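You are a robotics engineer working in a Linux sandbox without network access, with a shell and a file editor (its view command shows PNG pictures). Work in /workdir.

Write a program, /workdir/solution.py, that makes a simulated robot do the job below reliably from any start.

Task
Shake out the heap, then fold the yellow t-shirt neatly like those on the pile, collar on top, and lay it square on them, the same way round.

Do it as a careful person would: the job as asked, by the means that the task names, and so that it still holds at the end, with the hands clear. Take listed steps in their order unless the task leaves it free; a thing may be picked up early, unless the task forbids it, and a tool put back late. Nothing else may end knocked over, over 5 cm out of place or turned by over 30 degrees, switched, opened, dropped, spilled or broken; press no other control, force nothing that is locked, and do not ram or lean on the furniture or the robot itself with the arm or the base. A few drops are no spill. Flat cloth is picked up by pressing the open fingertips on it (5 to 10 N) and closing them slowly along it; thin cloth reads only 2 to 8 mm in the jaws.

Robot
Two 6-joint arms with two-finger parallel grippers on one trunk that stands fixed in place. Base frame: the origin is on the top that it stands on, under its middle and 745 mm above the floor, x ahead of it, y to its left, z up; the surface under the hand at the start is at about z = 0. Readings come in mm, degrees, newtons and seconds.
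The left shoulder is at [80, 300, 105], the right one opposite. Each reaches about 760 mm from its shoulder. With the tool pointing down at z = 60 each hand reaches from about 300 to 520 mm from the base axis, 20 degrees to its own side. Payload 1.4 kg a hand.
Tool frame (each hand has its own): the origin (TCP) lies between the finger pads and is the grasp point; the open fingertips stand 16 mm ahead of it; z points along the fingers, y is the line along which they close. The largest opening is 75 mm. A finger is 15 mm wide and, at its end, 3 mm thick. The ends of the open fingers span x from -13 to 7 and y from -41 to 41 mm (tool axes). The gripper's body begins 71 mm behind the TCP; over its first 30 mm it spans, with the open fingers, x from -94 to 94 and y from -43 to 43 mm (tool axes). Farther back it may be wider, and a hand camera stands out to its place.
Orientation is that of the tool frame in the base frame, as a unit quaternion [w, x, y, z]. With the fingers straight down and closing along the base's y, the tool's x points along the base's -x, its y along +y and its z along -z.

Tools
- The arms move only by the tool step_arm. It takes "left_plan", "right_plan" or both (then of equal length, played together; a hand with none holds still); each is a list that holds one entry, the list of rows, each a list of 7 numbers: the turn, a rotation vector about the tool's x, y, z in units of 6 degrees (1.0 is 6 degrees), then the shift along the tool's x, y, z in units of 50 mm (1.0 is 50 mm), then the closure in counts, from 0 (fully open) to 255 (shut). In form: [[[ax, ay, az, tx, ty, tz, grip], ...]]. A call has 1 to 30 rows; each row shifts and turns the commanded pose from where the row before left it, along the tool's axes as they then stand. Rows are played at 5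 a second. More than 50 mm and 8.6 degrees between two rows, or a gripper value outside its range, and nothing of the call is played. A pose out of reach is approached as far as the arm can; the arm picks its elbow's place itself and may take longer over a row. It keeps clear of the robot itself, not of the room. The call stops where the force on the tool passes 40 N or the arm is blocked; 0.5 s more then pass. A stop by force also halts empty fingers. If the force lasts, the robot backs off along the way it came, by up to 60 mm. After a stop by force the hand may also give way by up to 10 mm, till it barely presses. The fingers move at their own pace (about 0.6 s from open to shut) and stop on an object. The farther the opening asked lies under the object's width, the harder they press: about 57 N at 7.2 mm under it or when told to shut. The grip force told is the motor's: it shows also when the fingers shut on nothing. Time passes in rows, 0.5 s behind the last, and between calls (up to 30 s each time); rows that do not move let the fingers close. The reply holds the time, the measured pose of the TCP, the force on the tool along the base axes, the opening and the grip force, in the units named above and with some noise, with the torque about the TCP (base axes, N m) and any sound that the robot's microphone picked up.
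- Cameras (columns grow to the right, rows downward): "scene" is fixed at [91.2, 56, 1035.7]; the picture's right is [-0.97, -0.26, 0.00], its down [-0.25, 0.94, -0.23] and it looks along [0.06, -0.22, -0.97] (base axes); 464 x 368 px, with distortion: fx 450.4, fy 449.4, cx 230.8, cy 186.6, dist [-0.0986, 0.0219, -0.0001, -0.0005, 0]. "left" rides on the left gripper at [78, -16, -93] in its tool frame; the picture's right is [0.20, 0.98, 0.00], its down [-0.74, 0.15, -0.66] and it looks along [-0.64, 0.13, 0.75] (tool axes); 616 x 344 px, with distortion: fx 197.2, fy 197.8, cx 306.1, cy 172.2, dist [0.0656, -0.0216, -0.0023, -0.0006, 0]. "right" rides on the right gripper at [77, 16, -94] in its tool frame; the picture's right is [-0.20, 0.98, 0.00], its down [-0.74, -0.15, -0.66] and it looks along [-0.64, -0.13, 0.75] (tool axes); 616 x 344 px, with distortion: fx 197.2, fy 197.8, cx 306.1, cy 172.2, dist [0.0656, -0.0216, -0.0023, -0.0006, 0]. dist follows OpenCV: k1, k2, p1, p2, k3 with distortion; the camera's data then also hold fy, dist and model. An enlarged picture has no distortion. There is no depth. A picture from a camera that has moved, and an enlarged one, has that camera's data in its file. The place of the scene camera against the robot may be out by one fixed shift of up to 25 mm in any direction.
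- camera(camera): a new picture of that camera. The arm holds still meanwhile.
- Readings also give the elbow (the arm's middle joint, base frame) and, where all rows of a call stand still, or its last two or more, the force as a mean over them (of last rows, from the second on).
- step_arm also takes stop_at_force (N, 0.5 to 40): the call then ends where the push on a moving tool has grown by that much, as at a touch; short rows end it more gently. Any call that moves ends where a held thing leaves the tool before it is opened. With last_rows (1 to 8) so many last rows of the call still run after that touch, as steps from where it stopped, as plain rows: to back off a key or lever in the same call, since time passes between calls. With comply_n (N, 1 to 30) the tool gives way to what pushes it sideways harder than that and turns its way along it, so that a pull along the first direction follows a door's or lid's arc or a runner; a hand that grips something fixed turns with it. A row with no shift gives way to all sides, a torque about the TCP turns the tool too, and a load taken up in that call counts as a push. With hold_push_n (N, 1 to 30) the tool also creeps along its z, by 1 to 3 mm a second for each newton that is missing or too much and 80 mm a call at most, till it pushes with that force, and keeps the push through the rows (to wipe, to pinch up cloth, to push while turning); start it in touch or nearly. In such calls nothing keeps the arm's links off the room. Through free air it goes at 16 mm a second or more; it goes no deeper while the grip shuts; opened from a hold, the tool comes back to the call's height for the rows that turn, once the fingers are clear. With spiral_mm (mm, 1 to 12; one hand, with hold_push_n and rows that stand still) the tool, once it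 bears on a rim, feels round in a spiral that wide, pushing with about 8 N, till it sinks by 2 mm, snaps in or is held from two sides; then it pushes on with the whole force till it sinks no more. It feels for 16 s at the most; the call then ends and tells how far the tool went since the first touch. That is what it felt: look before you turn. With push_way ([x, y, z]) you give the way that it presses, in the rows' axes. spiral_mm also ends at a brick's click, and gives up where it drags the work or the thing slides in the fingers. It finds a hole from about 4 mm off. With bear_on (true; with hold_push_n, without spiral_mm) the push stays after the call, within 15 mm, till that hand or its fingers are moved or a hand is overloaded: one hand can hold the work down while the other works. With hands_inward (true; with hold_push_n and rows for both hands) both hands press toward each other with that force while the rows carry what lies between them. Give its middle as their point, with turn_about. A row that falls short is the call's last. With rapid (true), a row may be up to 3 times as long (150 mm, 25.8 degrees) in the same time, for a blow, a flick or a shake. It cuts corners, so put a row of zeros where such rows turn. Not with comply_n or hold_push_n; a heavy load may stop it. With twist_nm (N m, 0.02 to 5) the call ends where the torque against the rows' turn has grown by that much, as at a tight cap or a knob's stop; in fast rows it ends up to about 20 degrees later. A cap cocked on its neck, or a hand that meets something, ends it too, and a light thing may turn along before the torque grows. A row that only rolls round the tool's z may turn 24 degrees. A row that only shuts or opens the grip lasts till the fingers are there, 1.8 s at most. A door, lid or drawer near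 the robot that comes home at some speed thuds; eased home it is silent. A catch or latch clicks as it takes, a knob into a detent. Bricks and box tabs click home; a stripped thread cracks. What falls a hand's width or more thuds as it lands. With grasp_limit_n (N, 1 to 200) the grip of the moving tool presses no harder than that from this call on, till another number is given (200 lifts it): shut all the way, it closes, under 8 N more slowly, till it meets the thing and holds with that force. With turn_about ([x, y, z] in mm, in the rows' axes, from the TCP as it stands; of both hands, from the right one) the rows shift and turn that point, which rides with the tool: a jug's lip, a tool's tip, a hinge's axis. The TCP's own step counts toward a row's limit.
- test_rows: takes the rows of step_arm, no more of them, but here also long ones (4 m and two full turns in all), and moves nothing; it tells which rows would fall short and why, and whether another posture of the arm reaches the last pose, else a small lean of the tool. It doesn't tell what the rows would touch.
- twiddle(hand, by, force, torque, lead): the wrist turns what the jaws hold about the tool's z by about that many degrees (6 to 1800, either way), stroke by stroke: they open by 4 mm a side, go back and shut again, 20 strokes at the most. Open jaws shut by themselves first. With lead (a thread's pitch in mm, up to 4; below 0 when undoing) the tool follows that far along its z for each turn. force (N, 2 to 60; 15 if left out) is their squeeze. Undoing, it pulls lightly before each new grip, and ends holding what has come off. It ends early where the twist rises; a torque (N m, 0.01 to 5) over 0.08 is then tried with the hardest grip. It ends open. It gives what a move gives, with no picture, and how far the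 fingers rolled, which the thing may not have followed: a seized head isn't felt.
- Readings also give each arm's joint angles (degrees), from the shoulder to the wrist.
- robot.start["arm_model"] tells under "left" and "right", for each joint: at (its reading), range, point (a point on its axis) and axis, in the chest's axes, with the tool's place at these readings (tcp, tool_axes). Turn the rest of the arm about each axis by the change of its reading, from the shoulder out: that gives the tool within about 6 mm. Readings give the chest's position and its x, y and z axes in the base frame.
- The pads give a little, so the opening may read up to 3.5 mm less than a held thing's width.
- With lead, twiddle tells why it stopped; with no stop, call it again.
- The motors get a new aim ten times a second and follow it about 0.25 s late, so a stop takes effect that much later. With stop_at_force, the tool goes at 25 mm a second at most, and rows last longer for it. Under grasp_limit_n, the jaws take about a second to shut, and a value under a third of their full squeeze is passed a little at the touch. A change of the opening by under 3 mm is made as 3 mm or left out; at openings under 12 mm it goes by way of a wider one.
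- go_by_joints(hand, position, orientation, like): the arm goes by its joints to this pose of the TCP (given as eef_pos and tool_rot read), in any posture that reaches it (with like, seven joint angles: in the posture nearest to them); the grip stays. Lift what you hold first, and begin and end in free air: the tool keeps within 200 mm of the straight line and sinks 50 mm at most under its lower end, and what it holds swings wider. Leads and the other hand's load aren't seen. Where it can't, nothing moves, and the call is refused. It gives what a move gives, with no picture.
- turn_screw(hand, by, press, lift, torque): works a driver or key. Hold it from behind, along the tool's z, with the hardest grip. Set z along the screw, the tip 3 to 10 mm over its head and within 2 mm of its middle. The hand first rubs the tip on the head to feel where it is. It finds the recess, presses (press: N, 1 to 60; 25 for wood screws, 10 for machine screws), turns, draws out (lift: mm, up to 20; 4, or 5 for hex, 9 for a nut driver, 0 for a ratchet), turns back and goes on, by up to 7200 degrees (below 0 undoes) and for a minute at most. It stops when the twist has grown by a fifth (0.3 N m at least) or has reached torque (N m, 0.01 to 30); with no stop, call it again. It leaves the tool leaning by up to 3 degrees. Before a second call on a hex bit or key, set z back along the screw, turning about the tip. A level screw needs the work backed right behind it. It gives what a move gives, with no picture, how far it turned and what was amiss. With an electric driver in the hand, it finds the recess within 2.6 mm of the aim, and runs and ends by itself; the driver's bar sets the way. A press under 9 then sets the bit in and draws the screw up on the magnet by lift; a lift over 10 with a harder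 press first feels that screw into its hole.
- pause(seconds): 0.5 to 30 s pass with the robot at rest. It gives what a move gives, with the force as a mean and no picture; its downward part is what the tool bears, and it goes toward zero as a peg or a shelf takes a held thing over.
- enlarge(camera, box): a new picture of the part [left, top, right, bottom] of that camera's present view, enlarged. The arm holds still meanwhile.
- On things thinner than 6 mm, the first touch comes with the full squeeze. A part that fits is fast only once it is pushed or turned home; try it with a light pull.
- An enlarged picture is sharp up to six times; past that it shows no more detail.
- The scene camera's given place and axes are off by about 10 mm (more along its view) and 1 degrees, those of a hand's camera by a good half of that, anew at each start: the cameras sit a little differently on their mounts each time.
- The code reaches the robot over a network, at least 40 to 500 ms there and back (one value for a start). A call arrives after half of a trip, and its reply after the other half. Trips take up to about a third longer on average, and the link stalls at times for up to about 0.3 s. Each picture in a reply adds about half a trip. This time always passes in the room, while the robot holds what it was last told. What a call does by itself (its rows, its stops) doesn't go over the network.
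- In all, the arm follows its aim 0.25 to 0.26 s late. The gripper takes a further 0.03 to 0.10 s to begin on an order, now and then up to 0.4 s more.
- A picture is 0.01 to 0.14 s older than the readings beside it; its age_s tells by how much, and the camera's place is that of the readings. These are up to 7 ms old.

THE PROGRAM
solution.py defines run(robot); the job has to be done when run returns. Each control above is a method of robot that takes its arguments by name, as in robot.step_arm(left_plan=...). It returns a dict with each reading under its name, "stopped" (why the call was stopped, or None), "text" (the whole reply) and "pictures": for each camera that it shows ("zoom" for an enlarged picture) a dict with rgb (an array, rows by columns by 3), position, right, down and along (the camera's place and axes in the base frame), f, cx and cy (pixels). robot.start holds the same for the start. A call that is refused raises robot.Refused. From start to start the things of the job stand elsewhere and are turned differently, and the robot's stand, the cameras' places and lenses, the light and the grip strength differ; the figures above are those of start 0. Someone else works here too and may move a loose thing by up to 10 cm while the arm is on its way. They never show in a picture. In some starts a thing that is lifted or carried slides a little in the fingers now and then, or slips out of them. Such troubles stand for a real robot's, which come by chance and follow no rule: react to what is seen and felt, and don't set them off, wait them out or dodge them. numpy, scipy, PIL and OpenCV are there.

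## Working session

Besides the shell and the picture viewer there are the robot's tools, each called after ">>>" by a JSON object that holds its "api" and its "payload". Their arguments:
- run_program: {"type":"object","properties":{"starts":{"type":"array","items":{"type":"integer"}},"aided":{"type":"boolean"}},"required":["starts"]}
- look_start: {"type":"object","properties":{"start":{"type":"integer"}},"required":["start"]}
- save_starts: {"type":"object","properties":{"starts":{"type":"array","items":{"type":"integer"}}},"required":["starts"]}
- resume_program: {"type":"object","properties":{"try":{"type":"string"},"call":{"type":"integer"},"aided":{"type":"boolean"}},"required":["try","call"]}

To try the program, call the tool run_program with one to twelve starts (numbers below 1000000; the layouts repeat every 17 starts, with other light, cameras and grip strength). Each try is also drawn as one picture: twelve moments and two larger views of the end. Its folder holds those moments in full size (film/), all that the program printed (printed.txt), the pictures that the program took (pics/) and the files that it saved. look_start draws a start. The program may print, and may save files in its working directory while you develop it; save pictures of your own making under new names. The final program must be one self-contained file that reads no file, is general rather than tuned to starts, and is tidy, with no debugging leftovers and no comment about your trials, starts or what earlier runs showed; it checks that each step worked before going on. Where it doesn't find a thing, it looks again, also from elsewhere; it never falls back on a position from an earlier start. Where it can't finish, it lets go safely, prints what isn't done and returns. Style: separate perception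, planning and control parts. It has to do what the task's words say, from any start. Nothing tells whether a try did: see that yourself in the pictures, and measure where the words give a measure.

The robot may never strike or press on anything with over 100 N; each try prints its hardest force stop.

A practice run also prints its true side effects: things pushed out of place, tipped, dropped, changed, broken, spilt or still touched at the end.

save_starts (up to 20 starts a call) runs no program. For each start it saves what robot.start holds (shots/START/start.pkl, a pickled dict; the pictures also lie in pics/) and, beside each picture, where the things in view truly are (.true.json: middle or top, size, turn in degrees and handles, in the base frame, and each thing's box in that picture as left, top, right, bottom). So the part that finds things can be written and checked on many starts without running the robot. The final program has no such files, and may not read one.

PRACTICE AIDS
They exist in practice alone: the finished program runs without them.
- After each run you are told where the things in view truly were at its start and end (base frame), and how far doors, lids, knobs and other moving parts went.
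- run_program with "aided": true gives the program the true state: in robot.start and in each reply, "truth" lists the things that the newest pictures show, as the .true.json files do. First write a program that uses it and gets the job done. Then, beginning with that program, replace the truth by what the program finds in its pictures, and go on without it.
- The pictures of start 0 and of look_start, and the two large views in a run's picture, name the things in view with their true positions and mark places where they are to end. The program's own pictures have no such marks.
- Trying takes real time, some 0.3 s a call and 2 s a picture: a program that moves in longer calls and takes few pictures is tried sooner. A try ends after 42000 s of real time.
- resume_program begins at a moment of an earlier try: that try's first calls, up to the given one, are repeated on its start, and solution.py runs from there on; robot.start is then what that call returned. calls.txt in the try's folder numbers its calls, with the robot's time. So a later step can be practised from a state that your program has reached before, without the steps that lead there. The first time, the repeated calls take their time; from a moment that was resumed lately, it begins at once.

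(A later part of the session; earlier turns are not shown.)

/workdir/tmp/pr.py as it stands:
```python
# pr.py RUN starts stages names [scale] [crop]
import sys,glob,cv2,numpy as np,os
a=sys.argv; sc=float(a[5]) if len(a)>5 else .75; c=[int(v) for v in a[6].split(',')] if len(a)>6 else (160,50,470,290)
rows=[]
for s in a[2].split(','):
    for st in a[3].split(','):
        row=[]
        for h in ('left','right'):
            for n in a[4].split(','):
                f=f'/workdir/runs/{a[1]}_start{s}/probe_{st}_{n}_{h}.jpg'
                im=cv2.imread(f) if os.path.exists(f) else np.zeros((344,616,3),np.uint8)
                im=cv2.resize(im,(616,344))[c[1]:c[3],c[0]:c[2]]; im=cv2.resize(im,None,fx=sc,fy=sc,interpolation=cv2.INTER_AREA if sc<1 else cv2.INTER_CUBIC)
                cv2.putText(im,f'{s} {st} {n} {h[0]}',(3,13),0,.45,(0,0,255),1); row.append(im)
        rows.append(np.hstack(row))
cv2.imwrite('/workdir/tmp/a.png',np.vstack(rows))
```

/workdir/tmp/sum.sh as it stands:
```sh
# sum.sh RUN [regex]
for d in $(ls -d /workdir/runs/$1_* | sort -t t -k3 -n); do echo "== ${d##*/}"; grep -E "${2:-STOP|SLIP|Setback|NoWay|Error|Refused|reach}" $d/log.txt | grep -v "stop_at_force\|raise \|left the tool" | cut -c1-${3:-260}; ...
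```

```bash
cd /workdir/tmp; for s in 0 2 5 8 11; do echo == $s; awk '/# goal/{n=1} n{print} /# margins/{exit}' ../runs/026_start$s/log.txt | grep -E "take|pinched|mid|located|opened" | sed 's/array//g; s/  */ /g' | cut -c1-250; done;  python pr.py 026 0,2,5,8,11 5 mid,pinched,held 0.9 170,60,450,280
```

```text
== 0
# take {'left': ([ 383.1, 67. , 15.8, -121.2, -7.9, -37.3]), 'right': ([368.1, -80.9, 16.4, 94.8, 11.4, 13. ])} {'left': ([ 463.9, -152.5, 78.1, -42.9, -0.5, -65.1]), 'right': ([ 463.6, -302.4, 83.6, 83.1, 18.4, 1.8])}
# mid left -1.5 0.9 short 2.4 [-2.7 2.5 10. ] 32.2
# mid right -1.4 1.2 short 2.6 [-3.6 -1.5 9.6] 29.3
# pinched left Scoop 46 lag -8.4 gap 4.9 [ 4.2 -9.5 3.9]
# pinched right Scoop 46 lag -3.9 gap 7.5 [3.8 1.7 0.5]
# mid left -0.7 16.7 short 17.3 [-5.6 8.4 17.1] 39.7
# mid left -0.7 14.1 short 7.9 [-4.6 5.9 12.8] 39.4
# pinched left Scoop 46 lag -7.5 gap 4.9 [ 8.5 -12.6 4.2]
# opened 48 [4.3, 7.0]
== 2
# take {'left': ([389.6, 65.6, 15.8, -92. , 11.2, -36.4]), 'right': ([406.4, -82. , 16.4, 106. , 8.7, 15. ])} {'left': ([ 455.4, -169.1, 80.3, -106.9, 21.7, -52.6]), 'right': ([ 438.7, -322. , 84.7, 64.1, 12.2, 25.2])}
# mid left 1.7 19.5 short 17.8 [-5.5 8.9 21.5] 29.0
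# mid right -0.6 9.2 short 9.8 [-5.1 -1.7 15. ] 27.0
# mid left 1.7 24.4 short 15.6 [-8.4 7.5 16.4] 29.0
# mid right -0.6 9.2 short 9.8 [-4.8 -2.8 16. ] 27.0
# mid left 1.7 28.2 short 13.2 [-7.7 3.8 8.7] 29.0
# mid right -0.6 9.2 short 9.8 [-5.3 -2.6 16. ] 27.0
# pinched left Scoop 46 lag 0.6 gap 1.6 [-0.6 -0. 1.3]
# pinched right Scoop 46 lag -4.7 gap 6.1 [ 4. 2.9 -1.1]
# mid left 1.9 21.2 short 19.3 [-8.1 7.2 19.2] 36.6
# mid left 1.9 27.2 short 17.6 [-9.9 6.1 14.3] 36.6
# mid left 1.9 28.2 short 11.5 [-8.6 3.9 9.6] 36.5
# pinched left Scoop 46 lag -1.0 gap 4.0 [ 6.2 -6.2 3.1]
# opened 48 [3.4, 5.0]
== 5
# take {'left': ([ 380.2, 53.4, 15.8, -117. , -5.2, -37.8]), 'right': ([376. , -95.2, 16.4, 99. , 10.5, 13.8])} {'left': ([ 448. , -174.4, 78.1, -39.4, 3.5, -65. ]), 'right': ([ 438.1, -328.4, 84.9, 59.6, 10.1, 17.3])}
# mid left -0.4 4.6 short 4.9 [-4.4 3.6 10.8] 32.2
# mid right -2.0 2.0 short 4.0 [-4.4 0. 14.1] 28.8
# pinched left Scoop 46 lag -3.8 gap 6.4 [ 0.6 -7.3 3.6]
# pinched right Scoop 46 lag -5.4 gap 6.6 [5.1 2.6 1.3]
# opened 48 [4.5, 6.0]
== 8
# take {'left': ([ 361.2, 76.7, 15.8, -114.8, -3.8, -37.9]), 'right': ([362.6, -72. , 16.4, 101.2, 9.9, 14.2])} {'left': ([ 458. , -128.3, 78.1, -45.2, -3.1, -65. ]), 'right': ([ 473. , -277.3, 83.6, 89.8, 18. , 3.9])}
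# mid left -4.7 -2.7 short 2.1 [-2. 2.7 9.4] 31.9
# mid right -1.2 4.9 short 6.1 [-5.2 -1.6 16.3] 29.0
# pinched left Scoop 46 lag -10.5 gap 7.6 [ 7.7 -8.6 4.4]
# pinched right Scoop 46 lag -5.5 gap 7.0 [5.1 2.2 0.3]
# opened 48 [6.8, 6.8]
== 11
# take {'left': ([ 371.6, 72.5, 15.8, -107.3, 1.2, -38.1]), 'right': ([392.4, -74.6, 16.4, 108.7, 8. , 15.4])} {'left': ([ 463.6, -153.5, 78.1, -39.8, 3.1, -65. ]), 'right': ([ 452.6, -307.4, 84.9, 59.2, 10.2, 17.2])}
# mid left -1.5 -0.7 short 0.8 [-1.8 3.3 9.2] 32.2
# mid right -2.0 -1.8 short 0.2 [-1.1 -0.2 8.2] 29.2
# pinched left Scoop 46 lag -5.0 gap 5.3 [ 2.1 -10.2 4.4]
# pinched right Scoop 46 lag -5.1 gap 6.9 [5. 1.2 1.6]
# mid left 1.2 19.2 short 17.9 [-6.4 6.9 16.5] 39.3
# mid left 1.2 18.0 short 9.6 [-5.3 4.8 9.3] 39.1
# pinched left Scoop 46 lag -3.3 gap 3.9 [ 6.8 -10.1 4.7]
# opened 48 [3.7, 6.7]
```

View /workdir/tmp/a.png

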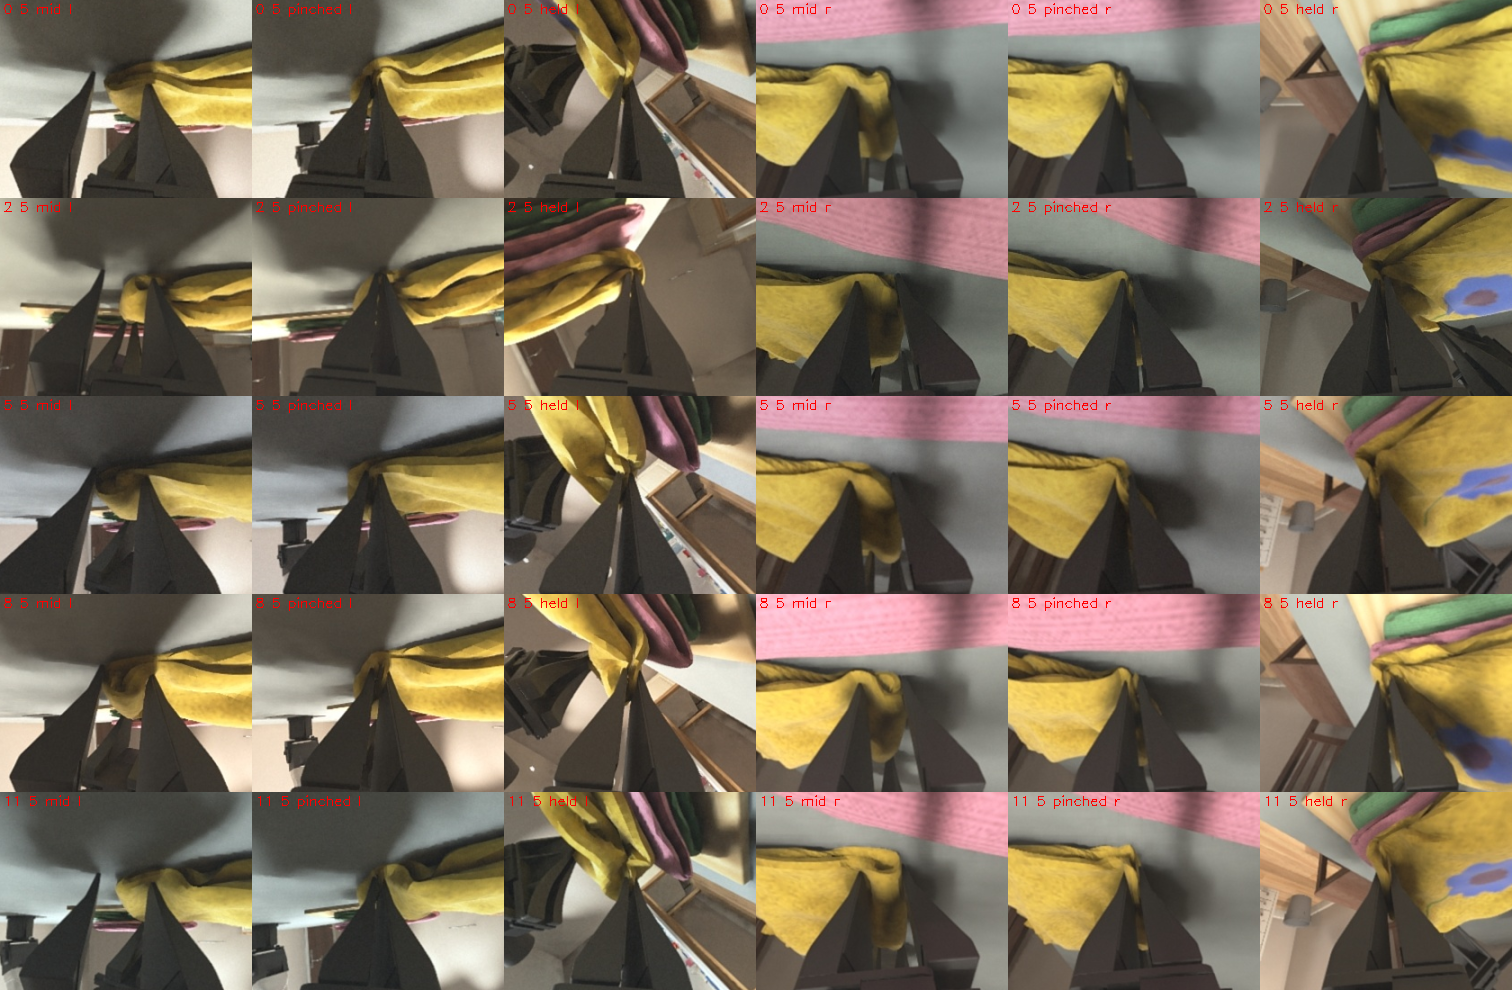

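```bash
cd /workdir/tmp; ls ../runs/026_start0/film; python - <<'E'
import cv2,numpy as np
ims=[]
for s in (0,5,3):
    im=cv2.imread(f'/workdir/runs/026_start{s}/film.png'); print(im.shape); ims.append(im)
cv2.imwrite('a.png',ims[0])
E
```

```text
00_0s.png
01_33s.png
02_60s.png
03_100s.png
04_141s.png
05_169s.png
06_235s.png
07_272s.png
08_319s.png
09_398s.png
10_413s.png
11_446s.png
(1000, 1280, 3)
(1000, 1280, 3)
(1000, 1280, 3)
```

View /workdir/tmp/a.png

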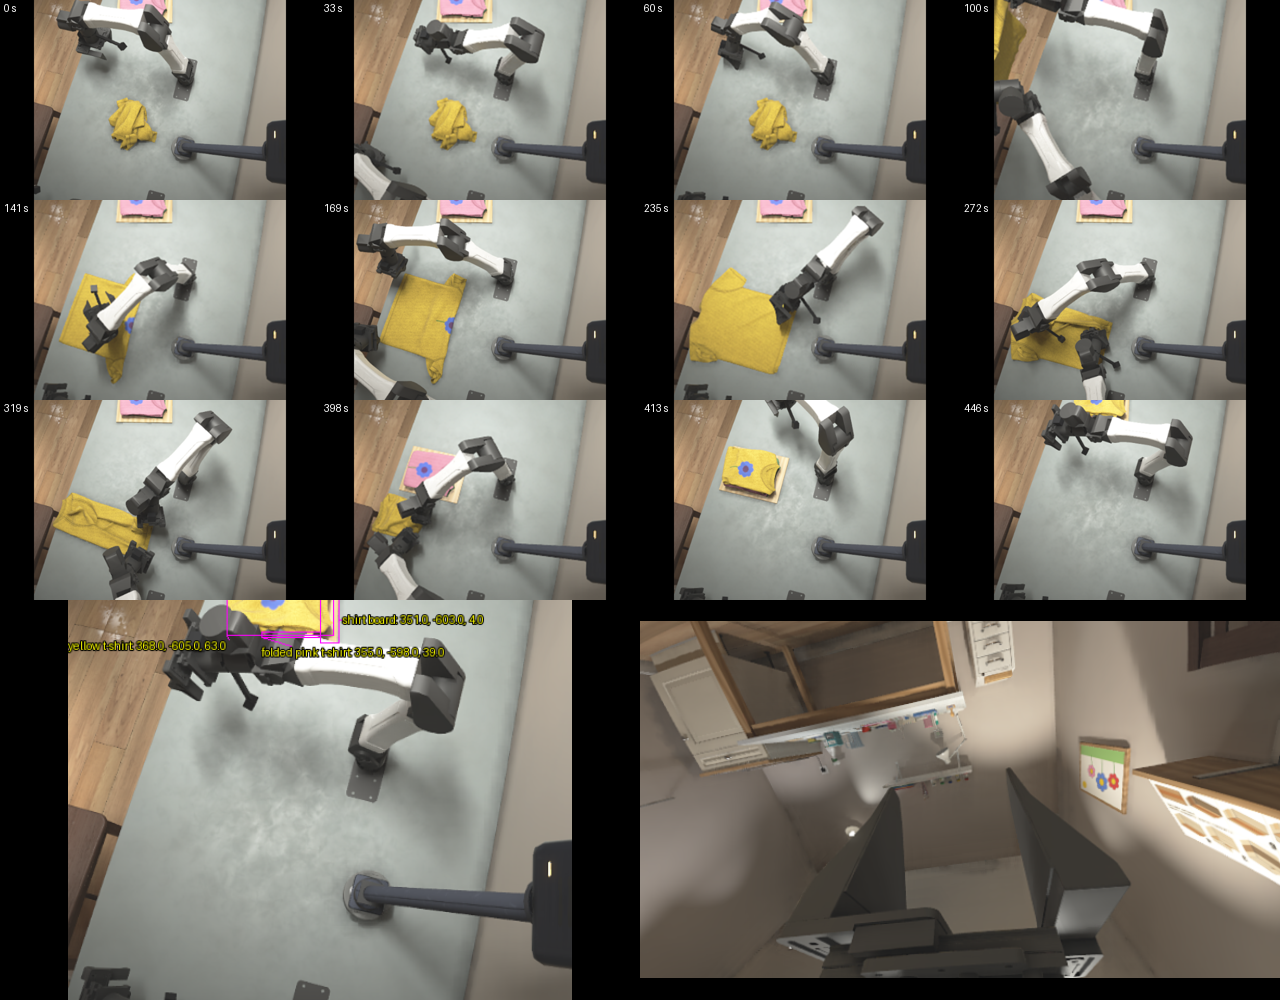

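```bash
cd /workdir/tmp; cat h8.py | head -20; python h8.py 026; bash sum.sh 026 '# (pile \[|goal|back)' 230 | sed 's/  */ /g' | cut -c1-230
```

```text
import sys,glob,re; from lm import *
for run in sys.argv[1].split(','):
  for d in sorted(glob.glob(f'/workdir/runs/{run}_start*'),key=lambda r:int(r.split('start')[-1])):
    L=open(d+'/log.txt').read().split('\n'); o=''
    for l in L:
        if re.match(r'# (pile \[|back|margins)',l):
            T={t[0]:np.array(t[1:]) for t in eval(l[l.index("[('"):])} if "[('" in l else {}
            if 'oar' in T and 'pin' in T and 'gre' in T: o+=f"\n     {l[2:6]} board {T['oar']} gre {T['gre']-T['oar']} pin {T['pin']-T['gre']}"
        if 'hold_push_n' in l and l[0].isdigit(): o+=' F'+re.search(r'F=(\[.*?\])',l)[1].replace(' ','')
    if o: print(d[-12:],o)
s/026_start0 
     pile board [ 341. -633.  103.] gre [-6. -7. -1.] pin [10. 13.  3.] F[0,-9,26] F[1,-8,24] F[5,-8,26] F[8,-5,26] F[1,2,21]
     pile board [ 376. -242.   91.] gre [-5.  0. -2.] pin [10.  6.  3.]
     marg board [ 376. -242.   91.] gre [-5.  0. -2.] pin [10.  6.  3.] F[-2,10,24] F[-3,8,20] F[-2,8,18] F[-2,1,21]
     back board [ 351. -603.  102.] gre [-6. -7. -1.] pin [10. 12.  2.]
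s/026_start2 
     pile board [ 310. -538.   66.] gre [-3. -2. -1.] pin [9. 5. 2.] F[-1,-8,20] F[-1,-8,21] F[-1,-9,22] F[2,-4,21]
     pile board [ 355. -233.   82.] gre [-5.  7. -1.] pin [10. -2.  2.]
     marg board [ 355. -234.   82.] gre [-4.  8. -1.] pin [ 9. -2.  2.] F[0,9,24] F[1,9,22] F[0,8,20] F[0,1,22]
     back board [ 305. -512.   76.] gre [-4.  5. -1.] pin [10. -1.  2.]
s/026_start3 
     pile board [100. 540. -93.] gre [ 4. -3. -2.] pin [-10.  -1.   3.] F[-4,8,27] F[-3,7,19] F[-4,9,22] F[0,2,23]
     pile board [402. 133. -93.] gre [ 6. -4. -2.] pin [-8. -2.  3.]
     marg board [402. 133. -93.] gre [ 6. -4. -2.] pin [-8. -2.  3.] F[4,-10,24] F[12,0,31] F[10,5,33] F[2,1,23]
     back board [111. 557. -95.] gre [ 5. -6. -2.] pin [-8.  0.  3.]
s/026_start4 
     pile board [ 81. 583. -93.] gre [ 5. -3. -2.] pin [-10.  -1.   3.] F[-4,8,24] F[-4,8,24] F[-3,10,24] F[-1,0,22]
     pile board [412. 188. -92.] gre [ 6. -2. -1.] pin [-10.  -3.   2.]
     marg board [412. 188. -92.] gre [ 6. -2. -1.] pin [-10.  -3.   2.] F[4,-7,23] F[12,2,34] F[11,6,32] F[1,3,25]
     back board [ 96. 590. -96.] gre [ 5. -6. -1.] pin [-10.   1.   2.]
s/026_start5 
     pile board [ 303. -493.   88.] gre [-4.  2. -2.] pin [10.  2.  3.] F[-3,-7,19] F[-2,-9,20] F[2,0,21]
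     pile board [ 360. -257.   85.] gre [-5.  5. -1.] pin [10.  0.  3.]
     marg board [ 360. -257.   85.] gre [-5.  5. -1.] pin [10.  0.  3.] F[3,7,22] F[2,9,20] F[2,3,23]
     back board [ 303. -471.   87.] gre [-4.  4. -2.] pin [10.  1.  3.]
s/026_start6 
     pile board [185. 571. -60.] gre [ 3. -2. -1.] pin [-5. -5.  2.] F[-2,9,24] F[-4,8,25] F[-5,6,20] F[-1,0,23]
     pile board [406. 151. -80.] gre [ 6.  6. -1.] pin [ -7. -15.   2.]
     marg board [406. 151. -80.] gre [ 6.  6. -1.] pin [ -7. -15.   2.] F[4,-7,24] F[9,-3,24] F[9,0,24] F[8,3,23] F[2,-2,23]
     back board [207. 578. -72.] gre [ 5.  4. -1.] pin [ -6. -12.   2.]
s/026_start7 
     pile board [175. 670. -70.] gre [ 6.  2. -2.] pin [-9. -9.  3.] F[-1,8,22] F[-1,7,20] F[-3,9,21] F[-2,-2,21]
     pile board [435. 137. -88.] gre [ 7.  1. -1.] pin [-11.  -7.   2.]
     marg board [435. 137. -88.] gre [ 7.  1. -1.] pin [-11.  -7.   2.] F[2,-8,26] F[8,-2,25] F[9,4,24] F[8,6,25] F[0,-3,25]
     back board [204. 693. -82.] gre [ 7.  6. -2.] pin [-10. -11.   3.] F[3,0,24] F[5,0,23] F[8,0,22] F[0,-2,25]
     back board [204. 693. -82.] gre [ 7.  6. -2.] pin [-11. -11.   3.] F[2,-1,24] F[8,0,22] F[9,2,22] F[-1,-2,24]
     back board [204. 693. -82.] gre [ 7.  6. -2.] pin [-11. -11.   3.]
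s/026_start8 
     pile board [ 377. -582.  114.] gre [-4.  1. -1.] pin [7. 6. 3.] F[0,-10,25] F[1,-7,24] F[5,-8,27] F[7,-5,26] F[1,1,24]
     pile board [ 372. -230.   98.] gre [-6. -6. -1.] pin [14. 16.  2.]
     marg board [ 372. -230.   98.] gre [-6. -6. -1.] pin [14. 16.  2.] F[-2,7,15] F[-2,6,19] F[-1,8,21] F[0,0,23]
     back board [ 377. -556.  112.] gre [-4.  0. -2.] pin [10. 12.  2.]
s/026_start9  F[-4,7,24] F[-5,8,23] F[0,-1,24]
     pile board [426. 170. -93.] gre [ 5. -4. -1.] pin [-10.  -1.   2.]
     marg board [426. 170. -93.] gre [ 5. -4. -1.] pin [-10.  -1.   2.] F[3,-8,24] F[11,1,32] F[10,6,31] F[3,-1,23]
     back board [  81.  605. -102.] gre [ 4. -6. -1.] pin [-10.   3.   3.] F[3,4,24] F[5,5,24] F[6,6,22] F[1,2,23]
     back board [  81.  605. -102.] gre [ 4. -6. -1.] pin [-10.   2.   3.] F[4,3,24] F[5,6,24] F[6,6,23] F[2,2,22]
     back board [  81.  605. -102.] gre [ 4. -6. -1.] pin [-11.   2.   3.]
/026_start11 
     pile board [ 340. -555.   88.] gre [-4.  2. -1.] pin [10.  2.  3.] F[0,-8,24] F[0,-9,23] F[2,-8,22] F[-1,0,18]
     pile board [ 378. -233.   85.] gre [-5.  5. -1.] pin [10.  1.  2.]
     marg board [ 378. -233.   85.] gre [-5.  5. -1.] pin [11.  1.  2.] F[0,8,20] F[1,9,27] F[-2,8,19] F[0,1,22]
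     back board [ 338. -539.   87.] gre [-4.  3. -1.] pin [10.  2.  2.]
/026_start14 
     pile board [ 73. 580. -91.] gre [ 5. -1. -2.] pin [-10.  -3.   3.] F[-4,7,26] F[-3,9,24] F[-4,10,26] F[-4,8,23] F[-1,3,20]
     pile board [404. 133. -96.] gre [ 9. -6. -1.] pin [-5. -1.  3.]
     marg board [404. 133. -96.] gre [ 9. -6. -1.] pin [-5. -1.  2.] F[5,-7,24] F[10,0,28] F[9,5,28] F[0,1,24]
     back board [ 86. 597. -92.] gre [ 9. -4. -2.] pin [-6. -3.  2.] F[8,1,26] F[10,2,25] F[2,0,21]
     back board [ 81. 596. -92.] gre [ 8. -4. -2.] pin [-5. -3.  2.]
== 026_start0
# pile [ 348.7 -629.7] -165.2 0.97 36102.0 [290.2 0.3] [('t-s', 440.0, -13.0, 52.0), ('pin', 345.0, -627.0, 105.0), ('gre', 335.0, -640.0, 102.0), ('oar', 341.0, -633.0, 103.0)]
# goal [ 365.1 -237.1] -184.0
# pile [ 379.6 -237.6] -177.9 0.99 37160.0 [287.3 1.6] [('t-s', 440.0, -13.0, 52.0), ('pin', 381.0, -236.0, 92.0), ('gre', 371.0, -242.0, 89.0), ('oar', 376.0, -242.0, 91.0)]
# back [ 8.6 14.9] [('t-s', 368.0, -605.0, 89.0), ('pin', 355.0, -598.0, 103.0), ('gre', 345.0, -610.0, 101.0), ('oar', 351.0, -603.0, 102.0)]
== 026_start2
# pile [ 318. -541.4] 156.2 0.95 35425.0 [288.5 0.7] [('t-s', 452.0, 6.0, 45.0), ('pin', 316.0, -535.0, 67.0), ('gre', 307.0, -540.0, 65.0), ('oar', 310.0, -538.0, 66.0)]
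# goal [ 365.1 -229.1] 176.0
# pile [ 366.4 -236.6] 172.1 0.96 34027.0 [289. -0.4] [('t-s', 452.0, 6.0, 45.0), ('pin', 360.0, -228.0, 83.0), ('gre', 350.0, -226.0, 81.0), ('oar', 355.0, -233.0, 82.0)]
# back [8.8 8.9] [('t-s', 330.0, -520.0, 94.0), ('pin', 311.0, -508.0, 77.0), ('gre', 301.0, -507.0, 75.0), ('oar', 305.0, -512.0, 76.0)]
== 026_start3
# pile [ 96. 541.6] -2.7 0.95 35025.0 [294. 0.1] [('t-s', 297.0, -111.0, 52.0), ('pin', 94.0, 536.0, -92.0), ('gre', 104.0, 537.0, -95.0), ('oar', 100.0, 540.0, -93.0)]
# goal [414.9 123.1] -4.0
# pile [405.8 125.4] -2.0 0.99 36409.0 [289.8 1.4] [('t-s', 297.0, -111.0, 52.0), ('pin', 400.0, 127.0, -92.0), ('gre', 408.0, 129.0, -95.0), ('oar', 402.0, 133.0, -93.0)]
# back [ 0.1 17.4] [('t-s', 102.0, 549.0, 82.0), ('pin', 108.0, 551.0, -94.0), ('gre', 116.0, 551.0, -97.0), ('oar', 111.0, 557.0, -95.0)]
== 026_start4
# pile [ 98.5 575.1] -3.5 0.95 35387.0 [293.6 2.7] [('t-s', 282.0, -74.0, 63.0), ('pin', 76.0, 579.0, -92.0), ('gre', 86.0, 580.0, -95.0), ('oar', 81.0, 583.0, -93.0)]
# goal [414.9 153.1] -4.0
# pile [420.3 174.8] -2.2 0.98 36808.0 [290.7 1.5] [('t-s', 282.0, -74.0, 63.0), ('pin', 408.0, 183.0, -91.0), ('gre', 418.0, 186.0, -93.0), ('oar', 412.0, 188.0, -92.0)]
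# back [12.9 -1.6] [('t-s', 81.0, 592.0, 86.0), ('pin', 91.0, 585.0, -95.0), ('gre', 101.0, 584.0, -97.0), ('oar', 96.0, 590.0, -96.0)]
== 026_start5
# pile [ 305.9 -490.8] 179.0 0.97 36306.0 [289.2 -0.1] [('t-s', 443.0, -28.0, 43.0), ('pin', 309.0, -489.0, 89.0), ('gre', 299.0, -491.0, 86.0), ('oar', 303.0, -493.0, 88.0)]
# goal [ 365.1 -250.1] 176.0
# pile [ 359.1 -251.2] 176.6 0.99 37855.0 [288.2 1.7] [('t-s', 443.0, -28.0, 43.0), ('pin', 365.0, -252.0, 87.0), ('gre', 355.0, -252.0, 84.0), ('oar', 360.0, -257.0, 85.0)]
# back [-4.6 5. ] [('t-s', 328.0, -472.0, 92.0), ('pin', 309.0, -466.0, 88.0), ('gre', 299.0, -467.0, 85.0), ('oar', 303.0, -471.0, 87.0)]
== 026_start6
# pile [168.6 572.1] 33.2 0.98 36955.0 [290.2 0.1] [('t-s', 287.0, -98.0, 55.0), ('pin', 183.0, 564.0, -59.0), ('gre', 188.0, 569.0, -61.0), ('oar', 185.0, 571.0, -60.0)]
# goal [414.7 155.2] 9.233589254761853
# pile [406. 154.1] 13.7 0.99 36764.0 [290. 3.] [('t-s', 287.0, -98.0, 55.0), ('pin', 405.0, 142.0, -79.0), ('gre', 412.0, 157.0, -81.0), ('oar', 406.0, 151.0, -80.0)]
# back [14.2 6.9] [('t-s', 189.0, 567.0, 84.0), ('pin', 206.0, 570.0, -71.0), ('gre', 212.0, 582.0, -73.0), ('oar', 207.0, 578.0, -72.0)]
== 026_start7
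# pile [150.1 677.7] 22.5 0.97 36438.0 [289.5 0.4] [('t-s', 307.0, -98.0, 48.0), ('pin', 172.0, 663.0, -69.0), ('gre', 181.0, 672.0, -72.0), ('oar', 175.0, 670.0, -70.0)]
# goal [415. 140.6] -1.5395221402131654
# pile [418. 142.] 5.0 0.97 36341.0 [289.8 1.4] [('t-s', 307.0, -98.0, 48.0), ('pin', 431.0, 131.0, -87.0), ('gre', 442.0, 138.0, -89.0), ('oar', 435.0, 137.0, -88.0)]
# back [17.8 20.5] [('t-s', 194.0, 678.0, 79.0), ('pin', 201.0, 688.0, -81.0), ('gre', 211.0, 699.0, -84.0), ('oar', 204.0, 693.0, -82.0)]
# back [17.1 21. ] [('t-s', 194.0, 678.0, 79.0), ('pin', 200.0, 688.0, -81.0), ('gre', 211.0, 699.0, -84.0), ('oar', 204.0, 693.0, -82.0)]
# back [16.8 21.3] [('t-s', 194.0, 678.0, 79.0), ('pin', 200.0, 688.0, -81.0), ('gre', 211.0, 699.0, -84.0), ('oar', 204.0, 693.0, -82.0)]
== 026_start8
# pile [ 378.1 -581. ] -155.0 0.95 35728.0 [290.2 -0.4] [('t-s', 418.0, 8.0, 51.0), ('pin', 380.0, -575.0, 116.0), ('gre', 373.0, -581.0, 113.0), ('oar', 377.0, -582.0, 114.0)]
# goal [ 365. -219.2] -179.04688967623144
# pile [ 382.5 -222.6] -171.2 0.98 36944.0 [289.8 1. ] [('t-s', 418.0, 8.0, 51.0), ('gre', 366.0, -236.0, 97.0), ('pin', 380.0, -220.0, 99.0), ('oar', 372.0, -230.0, 98.0)]
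# back [ 3.3 15.9] [('t-s', 398.0, -541.0, 90.0), ('pin', 383.0, -544.0, 112.0), ('gre', 373.0, -556.0, 110.0), ('oar', 377.0, -556.0, 112.0)]
== 026_start9
# pile [ 55.4 589.9] -15.8 0.97 36761.0 [293.3 0. ] [('t-s', 306.0, -87.0, 44.0), ('pin', 55.0, 583.0, -104.0), ('oar', 61.0, 586.0, -106.0)]
# goal [414.9 145.1] -4.0
# pile [419.5 163.1] -2.7 0.98 37174.0 [291.4 1.1] [('t-s', 306.0, -87.0, 44.0), ('pin', 421.0, 165.0, -92.0), ('gre', 431.0, 166.0, -94.0), ('oar', 426.0, 170.0, -93.0)]
# back [ 6.8 21.7] [('t-s', 66.0, 612.0, 86.0), ('pin', 75.0, 602.0, -100.0), ('gre', 85.0, 599.0, -103.0), ('oar', 81.0, 605.0, -102.0)]
# back [ 7.2 21.5] [('t-s', 65.0, 611.0, 86.0), ('pin', 75.0, 601.0, -100.0), ('gre', 85.0, 599.0, -103.0), ('oar', 81.0, 605.0, -102.0)]
# back [ 6.8 20.9] [('t-s', 65.0, 610.0, 86.0), ('pin', 74.0, 601.0, -100.0), ('gre', 85.0, 599.0, -103.0), ('oar', 81.0, 605.0, -102.0)]
== 026_start10
== 026_start11
# pile [ 336.4 -556.2] 178.5 0.89 34416.0 [288.5 -0.6] [('t-s', 448.0, 12.0, 50.0), ('pin', 346.0, -551.0, 90.0), ('gre', 336.0, -553.0, 87.0), ('oar', 340.0, -555.0, 88.0)]
# goal [ 365.1 -233.1] 176.0
# pile [ 374.6 -229.8] 176.2 0.99 37147.0 [286.7 1.5] [('t-s', 448.0, 12.0, 50.0), ('pin', 383.0, -227.0, 86.0), ('gre', 373.0, -228.0, 84.0), ('oar', 378.0, -233.0, 85.0)]
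# back [2.1 5.8] [('t-s', 356.0, -539.0, 92.0), ('pin', 344.0, -534.0, 88.0), ('gre', 334.0, -536.0, 86.0), ('oar', 338.0, -539.0, 87.0)]
== 026_start14
# pile [ 73.6 575.4] 1.9 0.95 35685.0 [288.8 3.8] [('t-s', 291.0, -113.0, 45.0), ('pin', 68.0, 576.0, -90.0), ('gre', 78.0, 579.0, -93.0), ('oar', 73.0, 580.0, -91.0)]
# goal [414.9 128.1] -4.0
# pile [413. 127.2] -4.8 0.97 35741.0 [290.8 1.1] [('t-s', 291.0, -113.0, 45.0), ('pin', 408.0, 126.0, -94.0), ('gre', 413.0, 127.0, -97.0), ('oar', 404.0, 133.0, -96.0)]
# back [18.9 12.8] [('t-s', 79.0, 578.0, 83.0), ('pin', 89.0, 590.0, -92.0), ('gre', 95.0, 593.0, -94.0), ('oar', 86.0, 597.0, -92.0)]
# back [12.8 11.2] [('t-s', 73.0, 576.0, 83.0), ('pin', 84.0, 589.0, -92.0), ('gre', 89.0, 592.0, -94.0), ('oar', 81.0, 596.0, -92.0)]
```

```bash
cd /workdir/tmp; cat ../src/c_reach.py
```

```text
from g_shirt import *
# =============================================================================
# Planning: the arms' reach and paths
# =============================================================================
# A pose is (x, y, z, spin, lean_x, lean_y): the tool points down, is spun about the
# vertical, and is then leant so that the fingers point towards (lean_x, lean_y).

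UPPER_ARM, FOREARM, FOREARM_OFFSET, WRIST_LINK = 264.0, 245.0, 60.0, 74.0
TOOL_LENGTH, TOOL_OFFSET, FINGERTIP, OPEN, EMPTY_GAP = 166.3, 44.0, 16.0, 75.0, 0.4
SHOULDER_HEIGHT, SHOULDER_OFFSET = 105.0, 20.0
JOINT_LIMITS = np.array([[-140.0, -60.0, 0.0, -85.5, -78.0, -115.0], [140.0, 115.0, 170.0, 85.5, 78.0, 115.0]])
UP = np.array([0.0, 0.0, 1.0, 0.0, 0.0, 0.0])
LEAN_STEP = 6.0
LEANS = np.stack(np.meshgrid(*[np.arange(-120.0, 121.0, LEAN_STEP)] * 2, indexing="ij"), -1)


def foot(hand):
    return np.array([60.0, 300.0 * SIDE[hand]])


def pose(xy, z, spin, tilt=0.0):
    """A pose whose fingers close along a level line, tilted about that line."""
    return np.array([xy[0], xy[1], z, spin, *(tilt * direction(spin))])


def tool_axes(poses):
    poses = np.asarray(poses, float)
    flat = poses.reshape(-1, 6)
    spin = np.radians(flat[:, 3])
    down = np.zeros((len(flat), 3, 3))
    down[:, 0, 0], down[:, 1, 0] = -np.cos(spin), -np.sin(spin)
    down[:, 0, 1], down[:, 1, 1] = -np.sin(spin), np.cos(spin)
    down[:, 2, 2] = -1.0
    lean = Rotation.from_rotvec(np.c_[flat[:, 5], -flat[:, 4], np.zeros(len(flat))], degrees=True)
    return (lean.as_matrix() @ down).reshape(poses.shape[:-1] + (3, 3))


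def on_tips(poses):
    """The poses moved back so that the fingertips, not the TCP, are at their points."""
    poses = np.array(poses, float)
    axes = tool_axes(poses)
    poses[..., :3] -= FINGERTIP * axes[..., 2]
    poses[..., 2] += 5.5 * abs(axes[..., 2, 0])
    return poses


def tips_of(poses):
    return poses[..., :3] + FINGERTIP * tool_axes(poses)[..., 2]


def stroked(poses, shift, cant):
    """The poses with their fingertips shifted along the line of closing, and canted farther that way."""
    line, poses = direction(poses[..., 3] + 90).T, poses.copy()
    poses[..., :2] += (shift - FINGERTIP * np.radians(cant)) * line
    poses[..., 4:] += cant * line
    return poses


def obliquity(skew):
    """How much longer a stroke has to be that is turned by that angle."""
    return 1 / np.maximum(abs(np.cos(np.radians(skew))), 0.75)


def pose_from_axes(position, axes, near_spin):
    lean = unit(axes[:2, 2]) * np.degrees(np.arccos(np.clip(-axes[2, 2], -1, 1)))
    down = Rotation.from_rotvec([-lean[1], lean[0], 0.0], degrees=True).as_matrix() @ axes
    return np.array([*position, near_spin + wrap(bearing(-down[:2, 0]) - near_spin), *lean])


def dot(a, b):
    return np.einsum("...i,...i", a, b)


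def arm_plane(swing):
    """The level directions along and across the arm, and a function for the directions in its plane."""
    out = np.stack([np.cos(swing), np.sin(swing), np.zeros_like(swing)], -1)
    across = np.stack([-out[..., 1], out[..., 0], out[..., 2]], -1)
    return out, across, lambda angle: np.sin(angle)[..., None] * out + np.cos(angle)[..., None] * UP[:3]


def joint_angles(hand, tcp, axes):
    """Inverse kinematics: the six joint angles in radians, and the room left to full stretch and to the arm's axis."""
    x, y, z = axes[..., 0], axes[..., 1], axes[..., 2]
    rel = tcp - TOOL_OFFSET * x - TOOL_LENGTH * z - [*foot(hand), SHOULDER_HEIGHT]
    swing = np.arctan2(rel[..., 1], rel[..., 0])
    out, across, ray = arm_plane(swing)
    pitch = np.arctan2(-z[..., 2], dot(z, out))
    radius = np.hypot(rel[..., 0], rel[..., 1])
    r, h = radius - SHOULDER_OFFSET - WRIST_LINK * np.cos(pitch), rel[..., 2] + WRIST_LINK * np.sin(pitch)
    span, fore = np.hypot(r, h), np.hypot(FOREARM, FOREARM_OFFSET)
    bend = np.arccos(np.clip((span**2 - UPPER_ARM**2 - fore**2) / (2 * UPPER_ARM * fore), -1, 1))
    shoulder = np.arctan2(r, h) - np.arctan2(fore * np.sin(bend), UPPER_ARM + fore * np.cos(bend))
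    elbow = bend + np.arctan2(FOREARM_OFFSET, FOREARM)
    back = ray(pitch)
    angles = [swing, shoulder, elbow, pitch - shoulder - elbow + np.pi / 2, np.arcsin(np.clip(dot(z, across), -1, 1)),
              np.arctan2(dot(y, back), -dot(x, back))]
    return np.stack(angles, -1), np.minimum((UPPER_ARM + fore - 5 - span) / 2, (radius - 70) / 4)


def linkage(hand, angles):
    """Forward kinematics: the TCP, the tool's axes, and the centres of balls that cover the arm."""
    swing, shoulder, elbow, nod, yaw, roll = np.moveaxis(angles, -1, 0)
    out, across, ray = arm_plane(swing)
    base = np.array([*foot(hand), SHOULDER_HEIGHT])
    joint = base + SHOULDER_OFFSET * out + UPPER_ARM * ray(shoulder)
    along, ahead, back = ray(shoulder + elbow), ray(shoulder + elbow + nod), ray(shoulder + elbow + nod - np.pi / 2)
    bar = joint + FOREARM_OFFSET * ray(shoulder + elbow - np.pi / 2)
    wrist = bar + FOREARM * along + WRIST_LINK * ahead
    yaw, roll = yaw[..., None], roll[..., None]
    z, aside = np.cos(yaw) * ahead + np.sin(yaw) * across, np.cos(yaw) * across - np.sin(yaw) * ahead
    x, y = np.sin(roll) * aside - np.cos(roll) * back, np.cos(roll) * aside + np.sin(roll) * back
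    tcp = wrist + TOOL_OFFSET * x + TOOL_LENGTH * z
    balls = [joint, bar + 54 * along, bar + 140 * along, bar + FOREARM * along, wrist + 65 * back, wrist,
             tcp - TOOL_OFFSET * x - 100 * z, tcp + 78 * x - 16 * SIDE[hand] * y - 93 * z, tcp - 20 * x - 45 * z,
             (base + joint) / 2]
    return tcp, np.stack([x, y, z], -1), np.stack(balls, -2)


def offset_tool(hand, tcp, axes, offsets):
    """Where the tool is when each joint is turned on by its offset."""
    angles = joint_angles(hand, tcp, axes)[0]
    moved, turned_axes, _ = linkage(hand, angles + offsets)
    return tcp + moved - linkage(hand, angles)[0], turned_axes


BALL_RADII = np.array([57.0, 50.0, 42.0, 48.0, 44.0, 40.0, 58.0, 30.0, 38.0, 48.0])
ARM_GAP = 22.0
HAND_BALLS, HAND_RADII, CAMERA_BALL = slice(6, 9), np.array([60.0, 30.0, 55.0]), 7


def resample(path, ticks):
    return np.stack([np.interp(ticks, np.arange(len(path)), column) for column in path.T], 1)


class Cell:
    """The space that the arms keep to: off the wall ahead, the mast, and the wall and shelf at the sides."""
    FRONT, BACK, FLANK = 630.0, -170.0, 425.0
    EAVES, HEADROOM = 188.0, np.array([400.0, 388.0, 378.0, 372.0, 362.0, 362.0, 345.0, 380.0, 365.0, 400.0])

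    def __init__(self):
        self.open_side, self.pile = 0.0, None
        self.offsets = {hand: np.zeros(6) for hand in SIDE}

    def clearance(self, hand, balls):
        x, y, z = balls[..., 0], balls[..., 1], balls[..., 2]
        aside = np.where(y * self.open_side > 0, 0.0, abs(y)) + BALL_RADII
        room = np.minimum.reduce([
            self.FRONT - x - BALL_RADII, x - BALL_RADII - self.BACK, self.FLANK - aside,
            np.maximum(self.EAVES - aside, self.HEADROOM - z), np.hypot(x, y) - BALL_RADII - 35.0, z - BALL_RADII + 8.0])
        if self.pile:
            beside = np.maximum(abs(self.pile.local(balls[..., :2]) - FOLDED_MIDDLE) - FOLDED_SIZE / 2, 0)
            room = np.minimum(room, np.hypot(np.linalg.norm(beside, axis=-1), np.maximum(z - PILE_TOP, 0)) - BALL_RADII + 4.0)
        grip = balls[..., HAND_BALLS, :]
        x, y, z = grip[..., 0], grip[..., 1], grip[..., 2]
        base = np.array([*foot(hand), 105.0])
        upper = balls[..., :1, :] - base
        share = np.clip(((grip - base) * upper).sum(-1) / (upper**2).sum(-1), 0, 1)
        beyond_plate = np.maximum(abs(np.stack([x, abs(y), z], -1) - [60.0, 300.0, 0.0]) - [36.0, 100.0, 20.0], 0)
        own = np.minimum.reduce([
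            np.linalg.norm(grip - base - share[..., None] * upper, axis=-1) - 72.0,
            np.hypot(np.hypot(x - 60.0, abs(y) - 300.0), np.maximum(z - 105.0, 0)) - 76.0,
            np.linalg.norm(beyond_plate, axis=-1) - 38.0,
            np.hypot(np.maximum(np.hypot(x, y) - 55.0, 0), np.maximum(z - 30.0, 0)) - 35.0]) - HAND_RADII
        return np.minimum(room.min(-1), own.min(-1))

    def strain(self, hand, poses, other=None):
        """0 where a pose is comfortable, 1 at the edge of what is allowed, and more beyond it."""
        angles, room = joint_angles(hand, poses[..., :3], tool_axes(poses))
        motors = np.degrees(angles - self.offsets[hand])
        room = np.minimum(room, np.minimum(motors - JOINT_LIMITS[0], JOINT_LIMITS[1] - motors).min(-1))
        balls = linkage(hand, angles)[2]
        gap = self.clearance(hand, balls)
        if other is not None:
            centres, radii = other
            square = ((balls**2).sum(-1)[..., None] + (centres**2).sum(-1)[..., None, :]
                      - 2 * balls @ np.swapaxes(centres, -1, -2))
            between = np.sqrt(np.maximum(square, 0)) - BALL_RADII[:, None] - radii
            gap = np.minimum(gap, between.min((-1, -2)) - ARM_GAP)
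        return np.maximum(np.maximum(1 - room / 5.0, 1 - gap / 10.0), 0.0)

    @staticmethod
    def obstacle(hand, poses):
        return linkage(hand, joint_angles(hand, poses[..., :3], tool_axes(poses))[0])[2], BALL_RADII

    def choices(self, hand, tip, spin, slack=(0, 0), cants=(0.0,), lean=(0.0, 0.0), stroke=(0.0, 0.0)):
        """Poses with the fingertips at a point that can also make a stroke along the line of closing.

        Gives pairs of poses, before and after that, and their costs, cheapest first. A cant raises one of the fingers.
        """
        heading = bearing(tip[:2] - foot(hand))
        spins, tilt, cant = np.reshape(np.meshgrid(spin + np.arange(min(slack), max(slack) + 1, 9), range(-52, 45, 8), cants), (3, -1))
        leans = tilt * direction(spins) + cant * direction(spins + 90)
        poses = on_tips(np.c_[np.tile(tip, (len(spins), 1)), spins, leans.T])
        pairs = np.stack([poses, stroked(poses, stroke[0] * obliquity(spins - spin)[:, None], stroke[1]) - 4 * UP], 1)
        strain = self.strain(hand, pairs).max(1)
        cost = (4 * strain**2 + 1.5 * np.minimum(self.strain(hand, pairs[:, 1] + 70 * UP), 1) + ((spins - spin) / 27)**2
                + ((poses[:, 4:] - lean)**2).sum(1) / 40**2 + ((spins - heading) / 110)**2)
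        order = [k for k in np.argsort(cost) if strain[k] < 0.85 and abs(spins[k] - heading) < 160]
        return pairs[order], cost[order]

    def gaps(self, lefts, rights):
        """The gap between the arms for each pose of the left hand with each pose of the right one."""
        others = self.obstacle("right", rights)[0].reshape(-1, 3)
        return np.array([(cdist(balls, others).reshape(len(balls), len(rights), -1) - BALL_RADII[:, None, None] - BALL_RADII)
                         .min((0, 2)) for balls in self.obstacle("left", lefts)[0]])

    def matches(self, choices, now):
        """Ways to pick one pose for each hand with the arms clear of each other, as (cost, poses), cheapest first."""
        both = {hand: choices.get(hand, (np.tile(now[hand], (1, 2, 1)), np.zeros(1))) for hand in SIDE}
        (lefts, left_cost), (rights, right_cost) = both.values()
        if not len(lefts) or not len(rights):
            return []
        gap = np.minimum(*(self.gaps(lefts[:, k], rights[:, k]) for k in (0, 1)))
        cost = np.where(gap > ARM_GAP + 3, left_cost[:, None] + right_cost + np.maximum(2.5 - gap / 20, 0), np.inf)
        best = zip(*np.unravel_index(np.argsort(cost, axis=None)[:40], cost.shape))
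        return [(cost[i, j], {hand: both[hand][0][k, 0] for hand, k in zip(SIDE, (i, j)) if hand in choices})
                for i, j in best if np.isfinite(cost[i, j])]

    def lean_path(self, hand, path, firm, other):
        """Leans the tool along a path as little as is needed; `firm` marks poses to be kept as they are."""
        if self.strain(hand, path, other).max() < 0.7:
            return path
        shape = LEANS.shape[:2]
        effort = (LEANS**2).sum(-1) / 900.0
        steps = [(i, j) for i in (-1, 0, 1) for j in (-1, 0, 1)]
        pinned = np.flatnonzero(firm)
        total, trace = np.zeros(shape), []
        for k, p in enumerate(path):
            trial = np.broadcast_to(p, shape + (6,)).copy()
            trial[..., 4:] += LEANS
            usable = abs(LEANS).max(-1) <= LEAN_STEP * abs(pinned - k).min()
            usable &= (np.linalg.norm(trial[..., 4:], axis=-1) < 112) & (trial[..., 4:] @ unit(p[:2] - foot(hand)) > -45)
            usable |= effort == 0
            strain = self.strain(hand, trial[usable], (other[0][k], other[1]))
            cost = np.full(shape, 1e9)
            cost[usable] = effort[usable] + 10 * strain**2 + 300 * np.maximum(strain - 0.8, 0)
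            padded = np.pad(total, 1, constant_values=1e12)
            options = np.stack([padded[1 + i:1 + i + shape[0], 1 + j:1 + j + shape[1]] + 1.0 * (i * i + j * j)
                                for i, j in steps])
            trace.append(options.argmin(0))
            total = cost + options.min(0)
        node, leans = np.unravel_index(total.argmin(), shape), []
        for came in trace[::-1]:
            leans.append(LEANS[node])
            node = tuple(np.add(node, steps[came[node]]))
        rough, smooth = path.copy(), path.copy()
        rough[:, 4:] += leans[::-1]
        smooth[:, 4:] += ndimage.gaussian_filter1d(np.array(leans[::-1]), 1.2, axis=0, mode="nearest")
        fine = (self.strain(hand, smooth, other) < np.maximum(self.strain(hand, rough, other), 0.8)) & ~firm
        return np.where(fine[:, None], smooth, rough)

    def worst_strain(self, now, paths):
        """The highest strain on the paths, not counting a strain that they start with and ease."""
        worst = 0.0
        for hand, path in paths.items():
            strain = self.strain(hand, path, self.obstacle(OTHER[hand], paths.get(OTHER[hand], now[OTHER[hand]])))
            eased = np.flatnonzero(strain <= 0.9)
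            worst = max(worst, strain[eased[0] if len(eased) else -1:].max(), 2 * (strain.max() - max(strain[0], 0.5)))
        return worst

    def plan(self, now, keys, firm_keys=(), step=16.0):
        """Fine paths through each moving hand's key poses, where the keys lie on them, and their worst strain."""
        keys = {hand: np.vstack([now[hand], *way]) for hand, way in keys.items()}
        counts = np.ceil(np.maximum(spacing(keys, step, step / 2), 1e-3))
        marks = np.r_[0, np.cumsum(counts)].astype(int)
        ticks = np.arange(marks[-1] + 1)
        firm = np.isin(ticks, [0, *marks[1:][list(firm_keys)]])
        paths = {hand: np.tile(now[hand], (len(ticks), 1)) for hand in SIDE}
        for hand, way in keys.items():
            paths[hand] = resample(way, np.interp(ticks, marks, np.arange(len(marks))))
        order = sorted(keys, key=lambda hand: SIDE[hand] * self.open_side)
        for hand in order:
            other = paths[OTHER[hand]]
            first_of_two = len(order) == 2 and hand == order[0]
            obstacle = (other[:, None, :3], np.array([55.0])) if first_of_two else self.obstacle(OTHER[hand], other)
            paths[hand] = self.lean_path(hand, paths[hand], firm, obstacle)
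        if len(order) == 2 and self.worst_strain(now, paths) > 1.0:
            for hand in order:
                paths[hand] = self.lean_path(hand, paths[hand], firm, self.obstacle(OTHER[hand], paths[OTHER[hand]]))
        paths = {hand: paths[hand] for hand in keys}
        return paths, marks, self.worst_strain(now, paths)

    def caution(self, now, paths):
        """For each step of the paths, 0 where the arms are far apart, rising to 1 where they pass closely."""
        left, right = (self.obstacle(hand, paths.get(hand, now[hand][None]))[0] for hand in SIDE)
        gap = (np.linalg.norm(left[:, :, None] - right[:, None], axis=-1) - BALL_RADII[:, None] - BALL_RADII).min((1, 2))
        return np.interp(np.minimum(gap[1:], gap[:-1]), [ARM_GAP + 10, ARM_GAP + 45], [1, 0])

    def rows(self, now, keys, firm_keys, pace, turn_pace):
        """Clear paths with one pose a row, or None. `pace` is in mm a row: one value, or one for each key."""
        for step in (16.0, 7.0):
            paths, marks, strain = self.plan(now, keys, firm_keys, step)
            if strain <= 1.0:
                break
        else:
            return None
        least = self.caution(now, paths) * spacing(paths, 32.0, 10.0)
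        for slowing in (1.0, 0.6, 0.35):
            ticks = [0.0]
            for first, last, speed in zip(marks, marks[1:], np.broadcast_to(pace, len(marks) - 1)):
                part = {hand: path[first:last + 1] for hand, path in paths.items()}
                length = np.r_[0, np.cumsum(np.maximum(spacing(part, speed, turn_pace), least[first:last]) + 1e-9)] / slowing
                ticks += list(first + np.interp(np.linspace(0, length[-1], max(int(length[-1] + 0.95), 1) + 1)[1:],
                                                length, np.arange(len(length))))
            coarse = {hand: resample(path, ticks) for hand, path in paths.items()}
            between = {hand: resample(path, np.arange(0, len(path) - 0.9, 0.25)) for hand, path in coarse.items()}
            if self.worst_strain(now, between) <= 1.1:
                return coarse
        return paths

    def hop(self, now, targets, height, detour):
        keys = {}
        for hand, target in targets.items():
            first, last = (p + max(height - p[2], 0.0) * UP for p in (now[hand], target))
            middle = (first + last) / 2
            middle[:2] += detour * ([420.0, 130.0 * SIDE[hand]] - middle[:2])
            keys[hand] = [first, middle, last, target]
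        fresh = [k for k in range(4) if k == 3 or (detour or k != 1) and any(
            abs(way[k] - (way[3] if k else now[hand])).max() > 1 for hand, way in keys.items())]
        return self.rows(now, {hand: [way[k] for k in fresh] for hand, way in keys.items()}, [-1], 85.0, 20.0)

    def route(self, now, targets, height):
        """Legs that bring empty hands to their targets, together or one after the other, or None."""
        for level, detour in ((height, 0.0), (0.7 * height, 0.0), (height, 1.0), (0.7 * height, 0.7), (0.0, 0.0), (0.0, 0.7)):
            paths = self.hop(now, targets, level, detour)
            if paths is not None:
                return [paths]
        for hand in targets if len(targets) == 2 else ():
            first = self.route(now, {hand: targets[hand]}, height)
            second = first and self.route({**now, hand: targets[hand]}, {OTHER[hand]: targets[OTHER[hand]]}, height)
            if second:
                return first + second
        return None


def spacing(paths, pace, turn_pace):
    """How many rows each step of these simultaneous paths takes."""
    steps = np.array([np.diff(path, axis=0) for path in paths.values()])
    return np.maximum(np.linalg.norm(steps[..., :3], axis=-1) / pace,
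                      np.linalg.norm(steps[..., 3:], axis=-1) / turn_pace).max(0)
```

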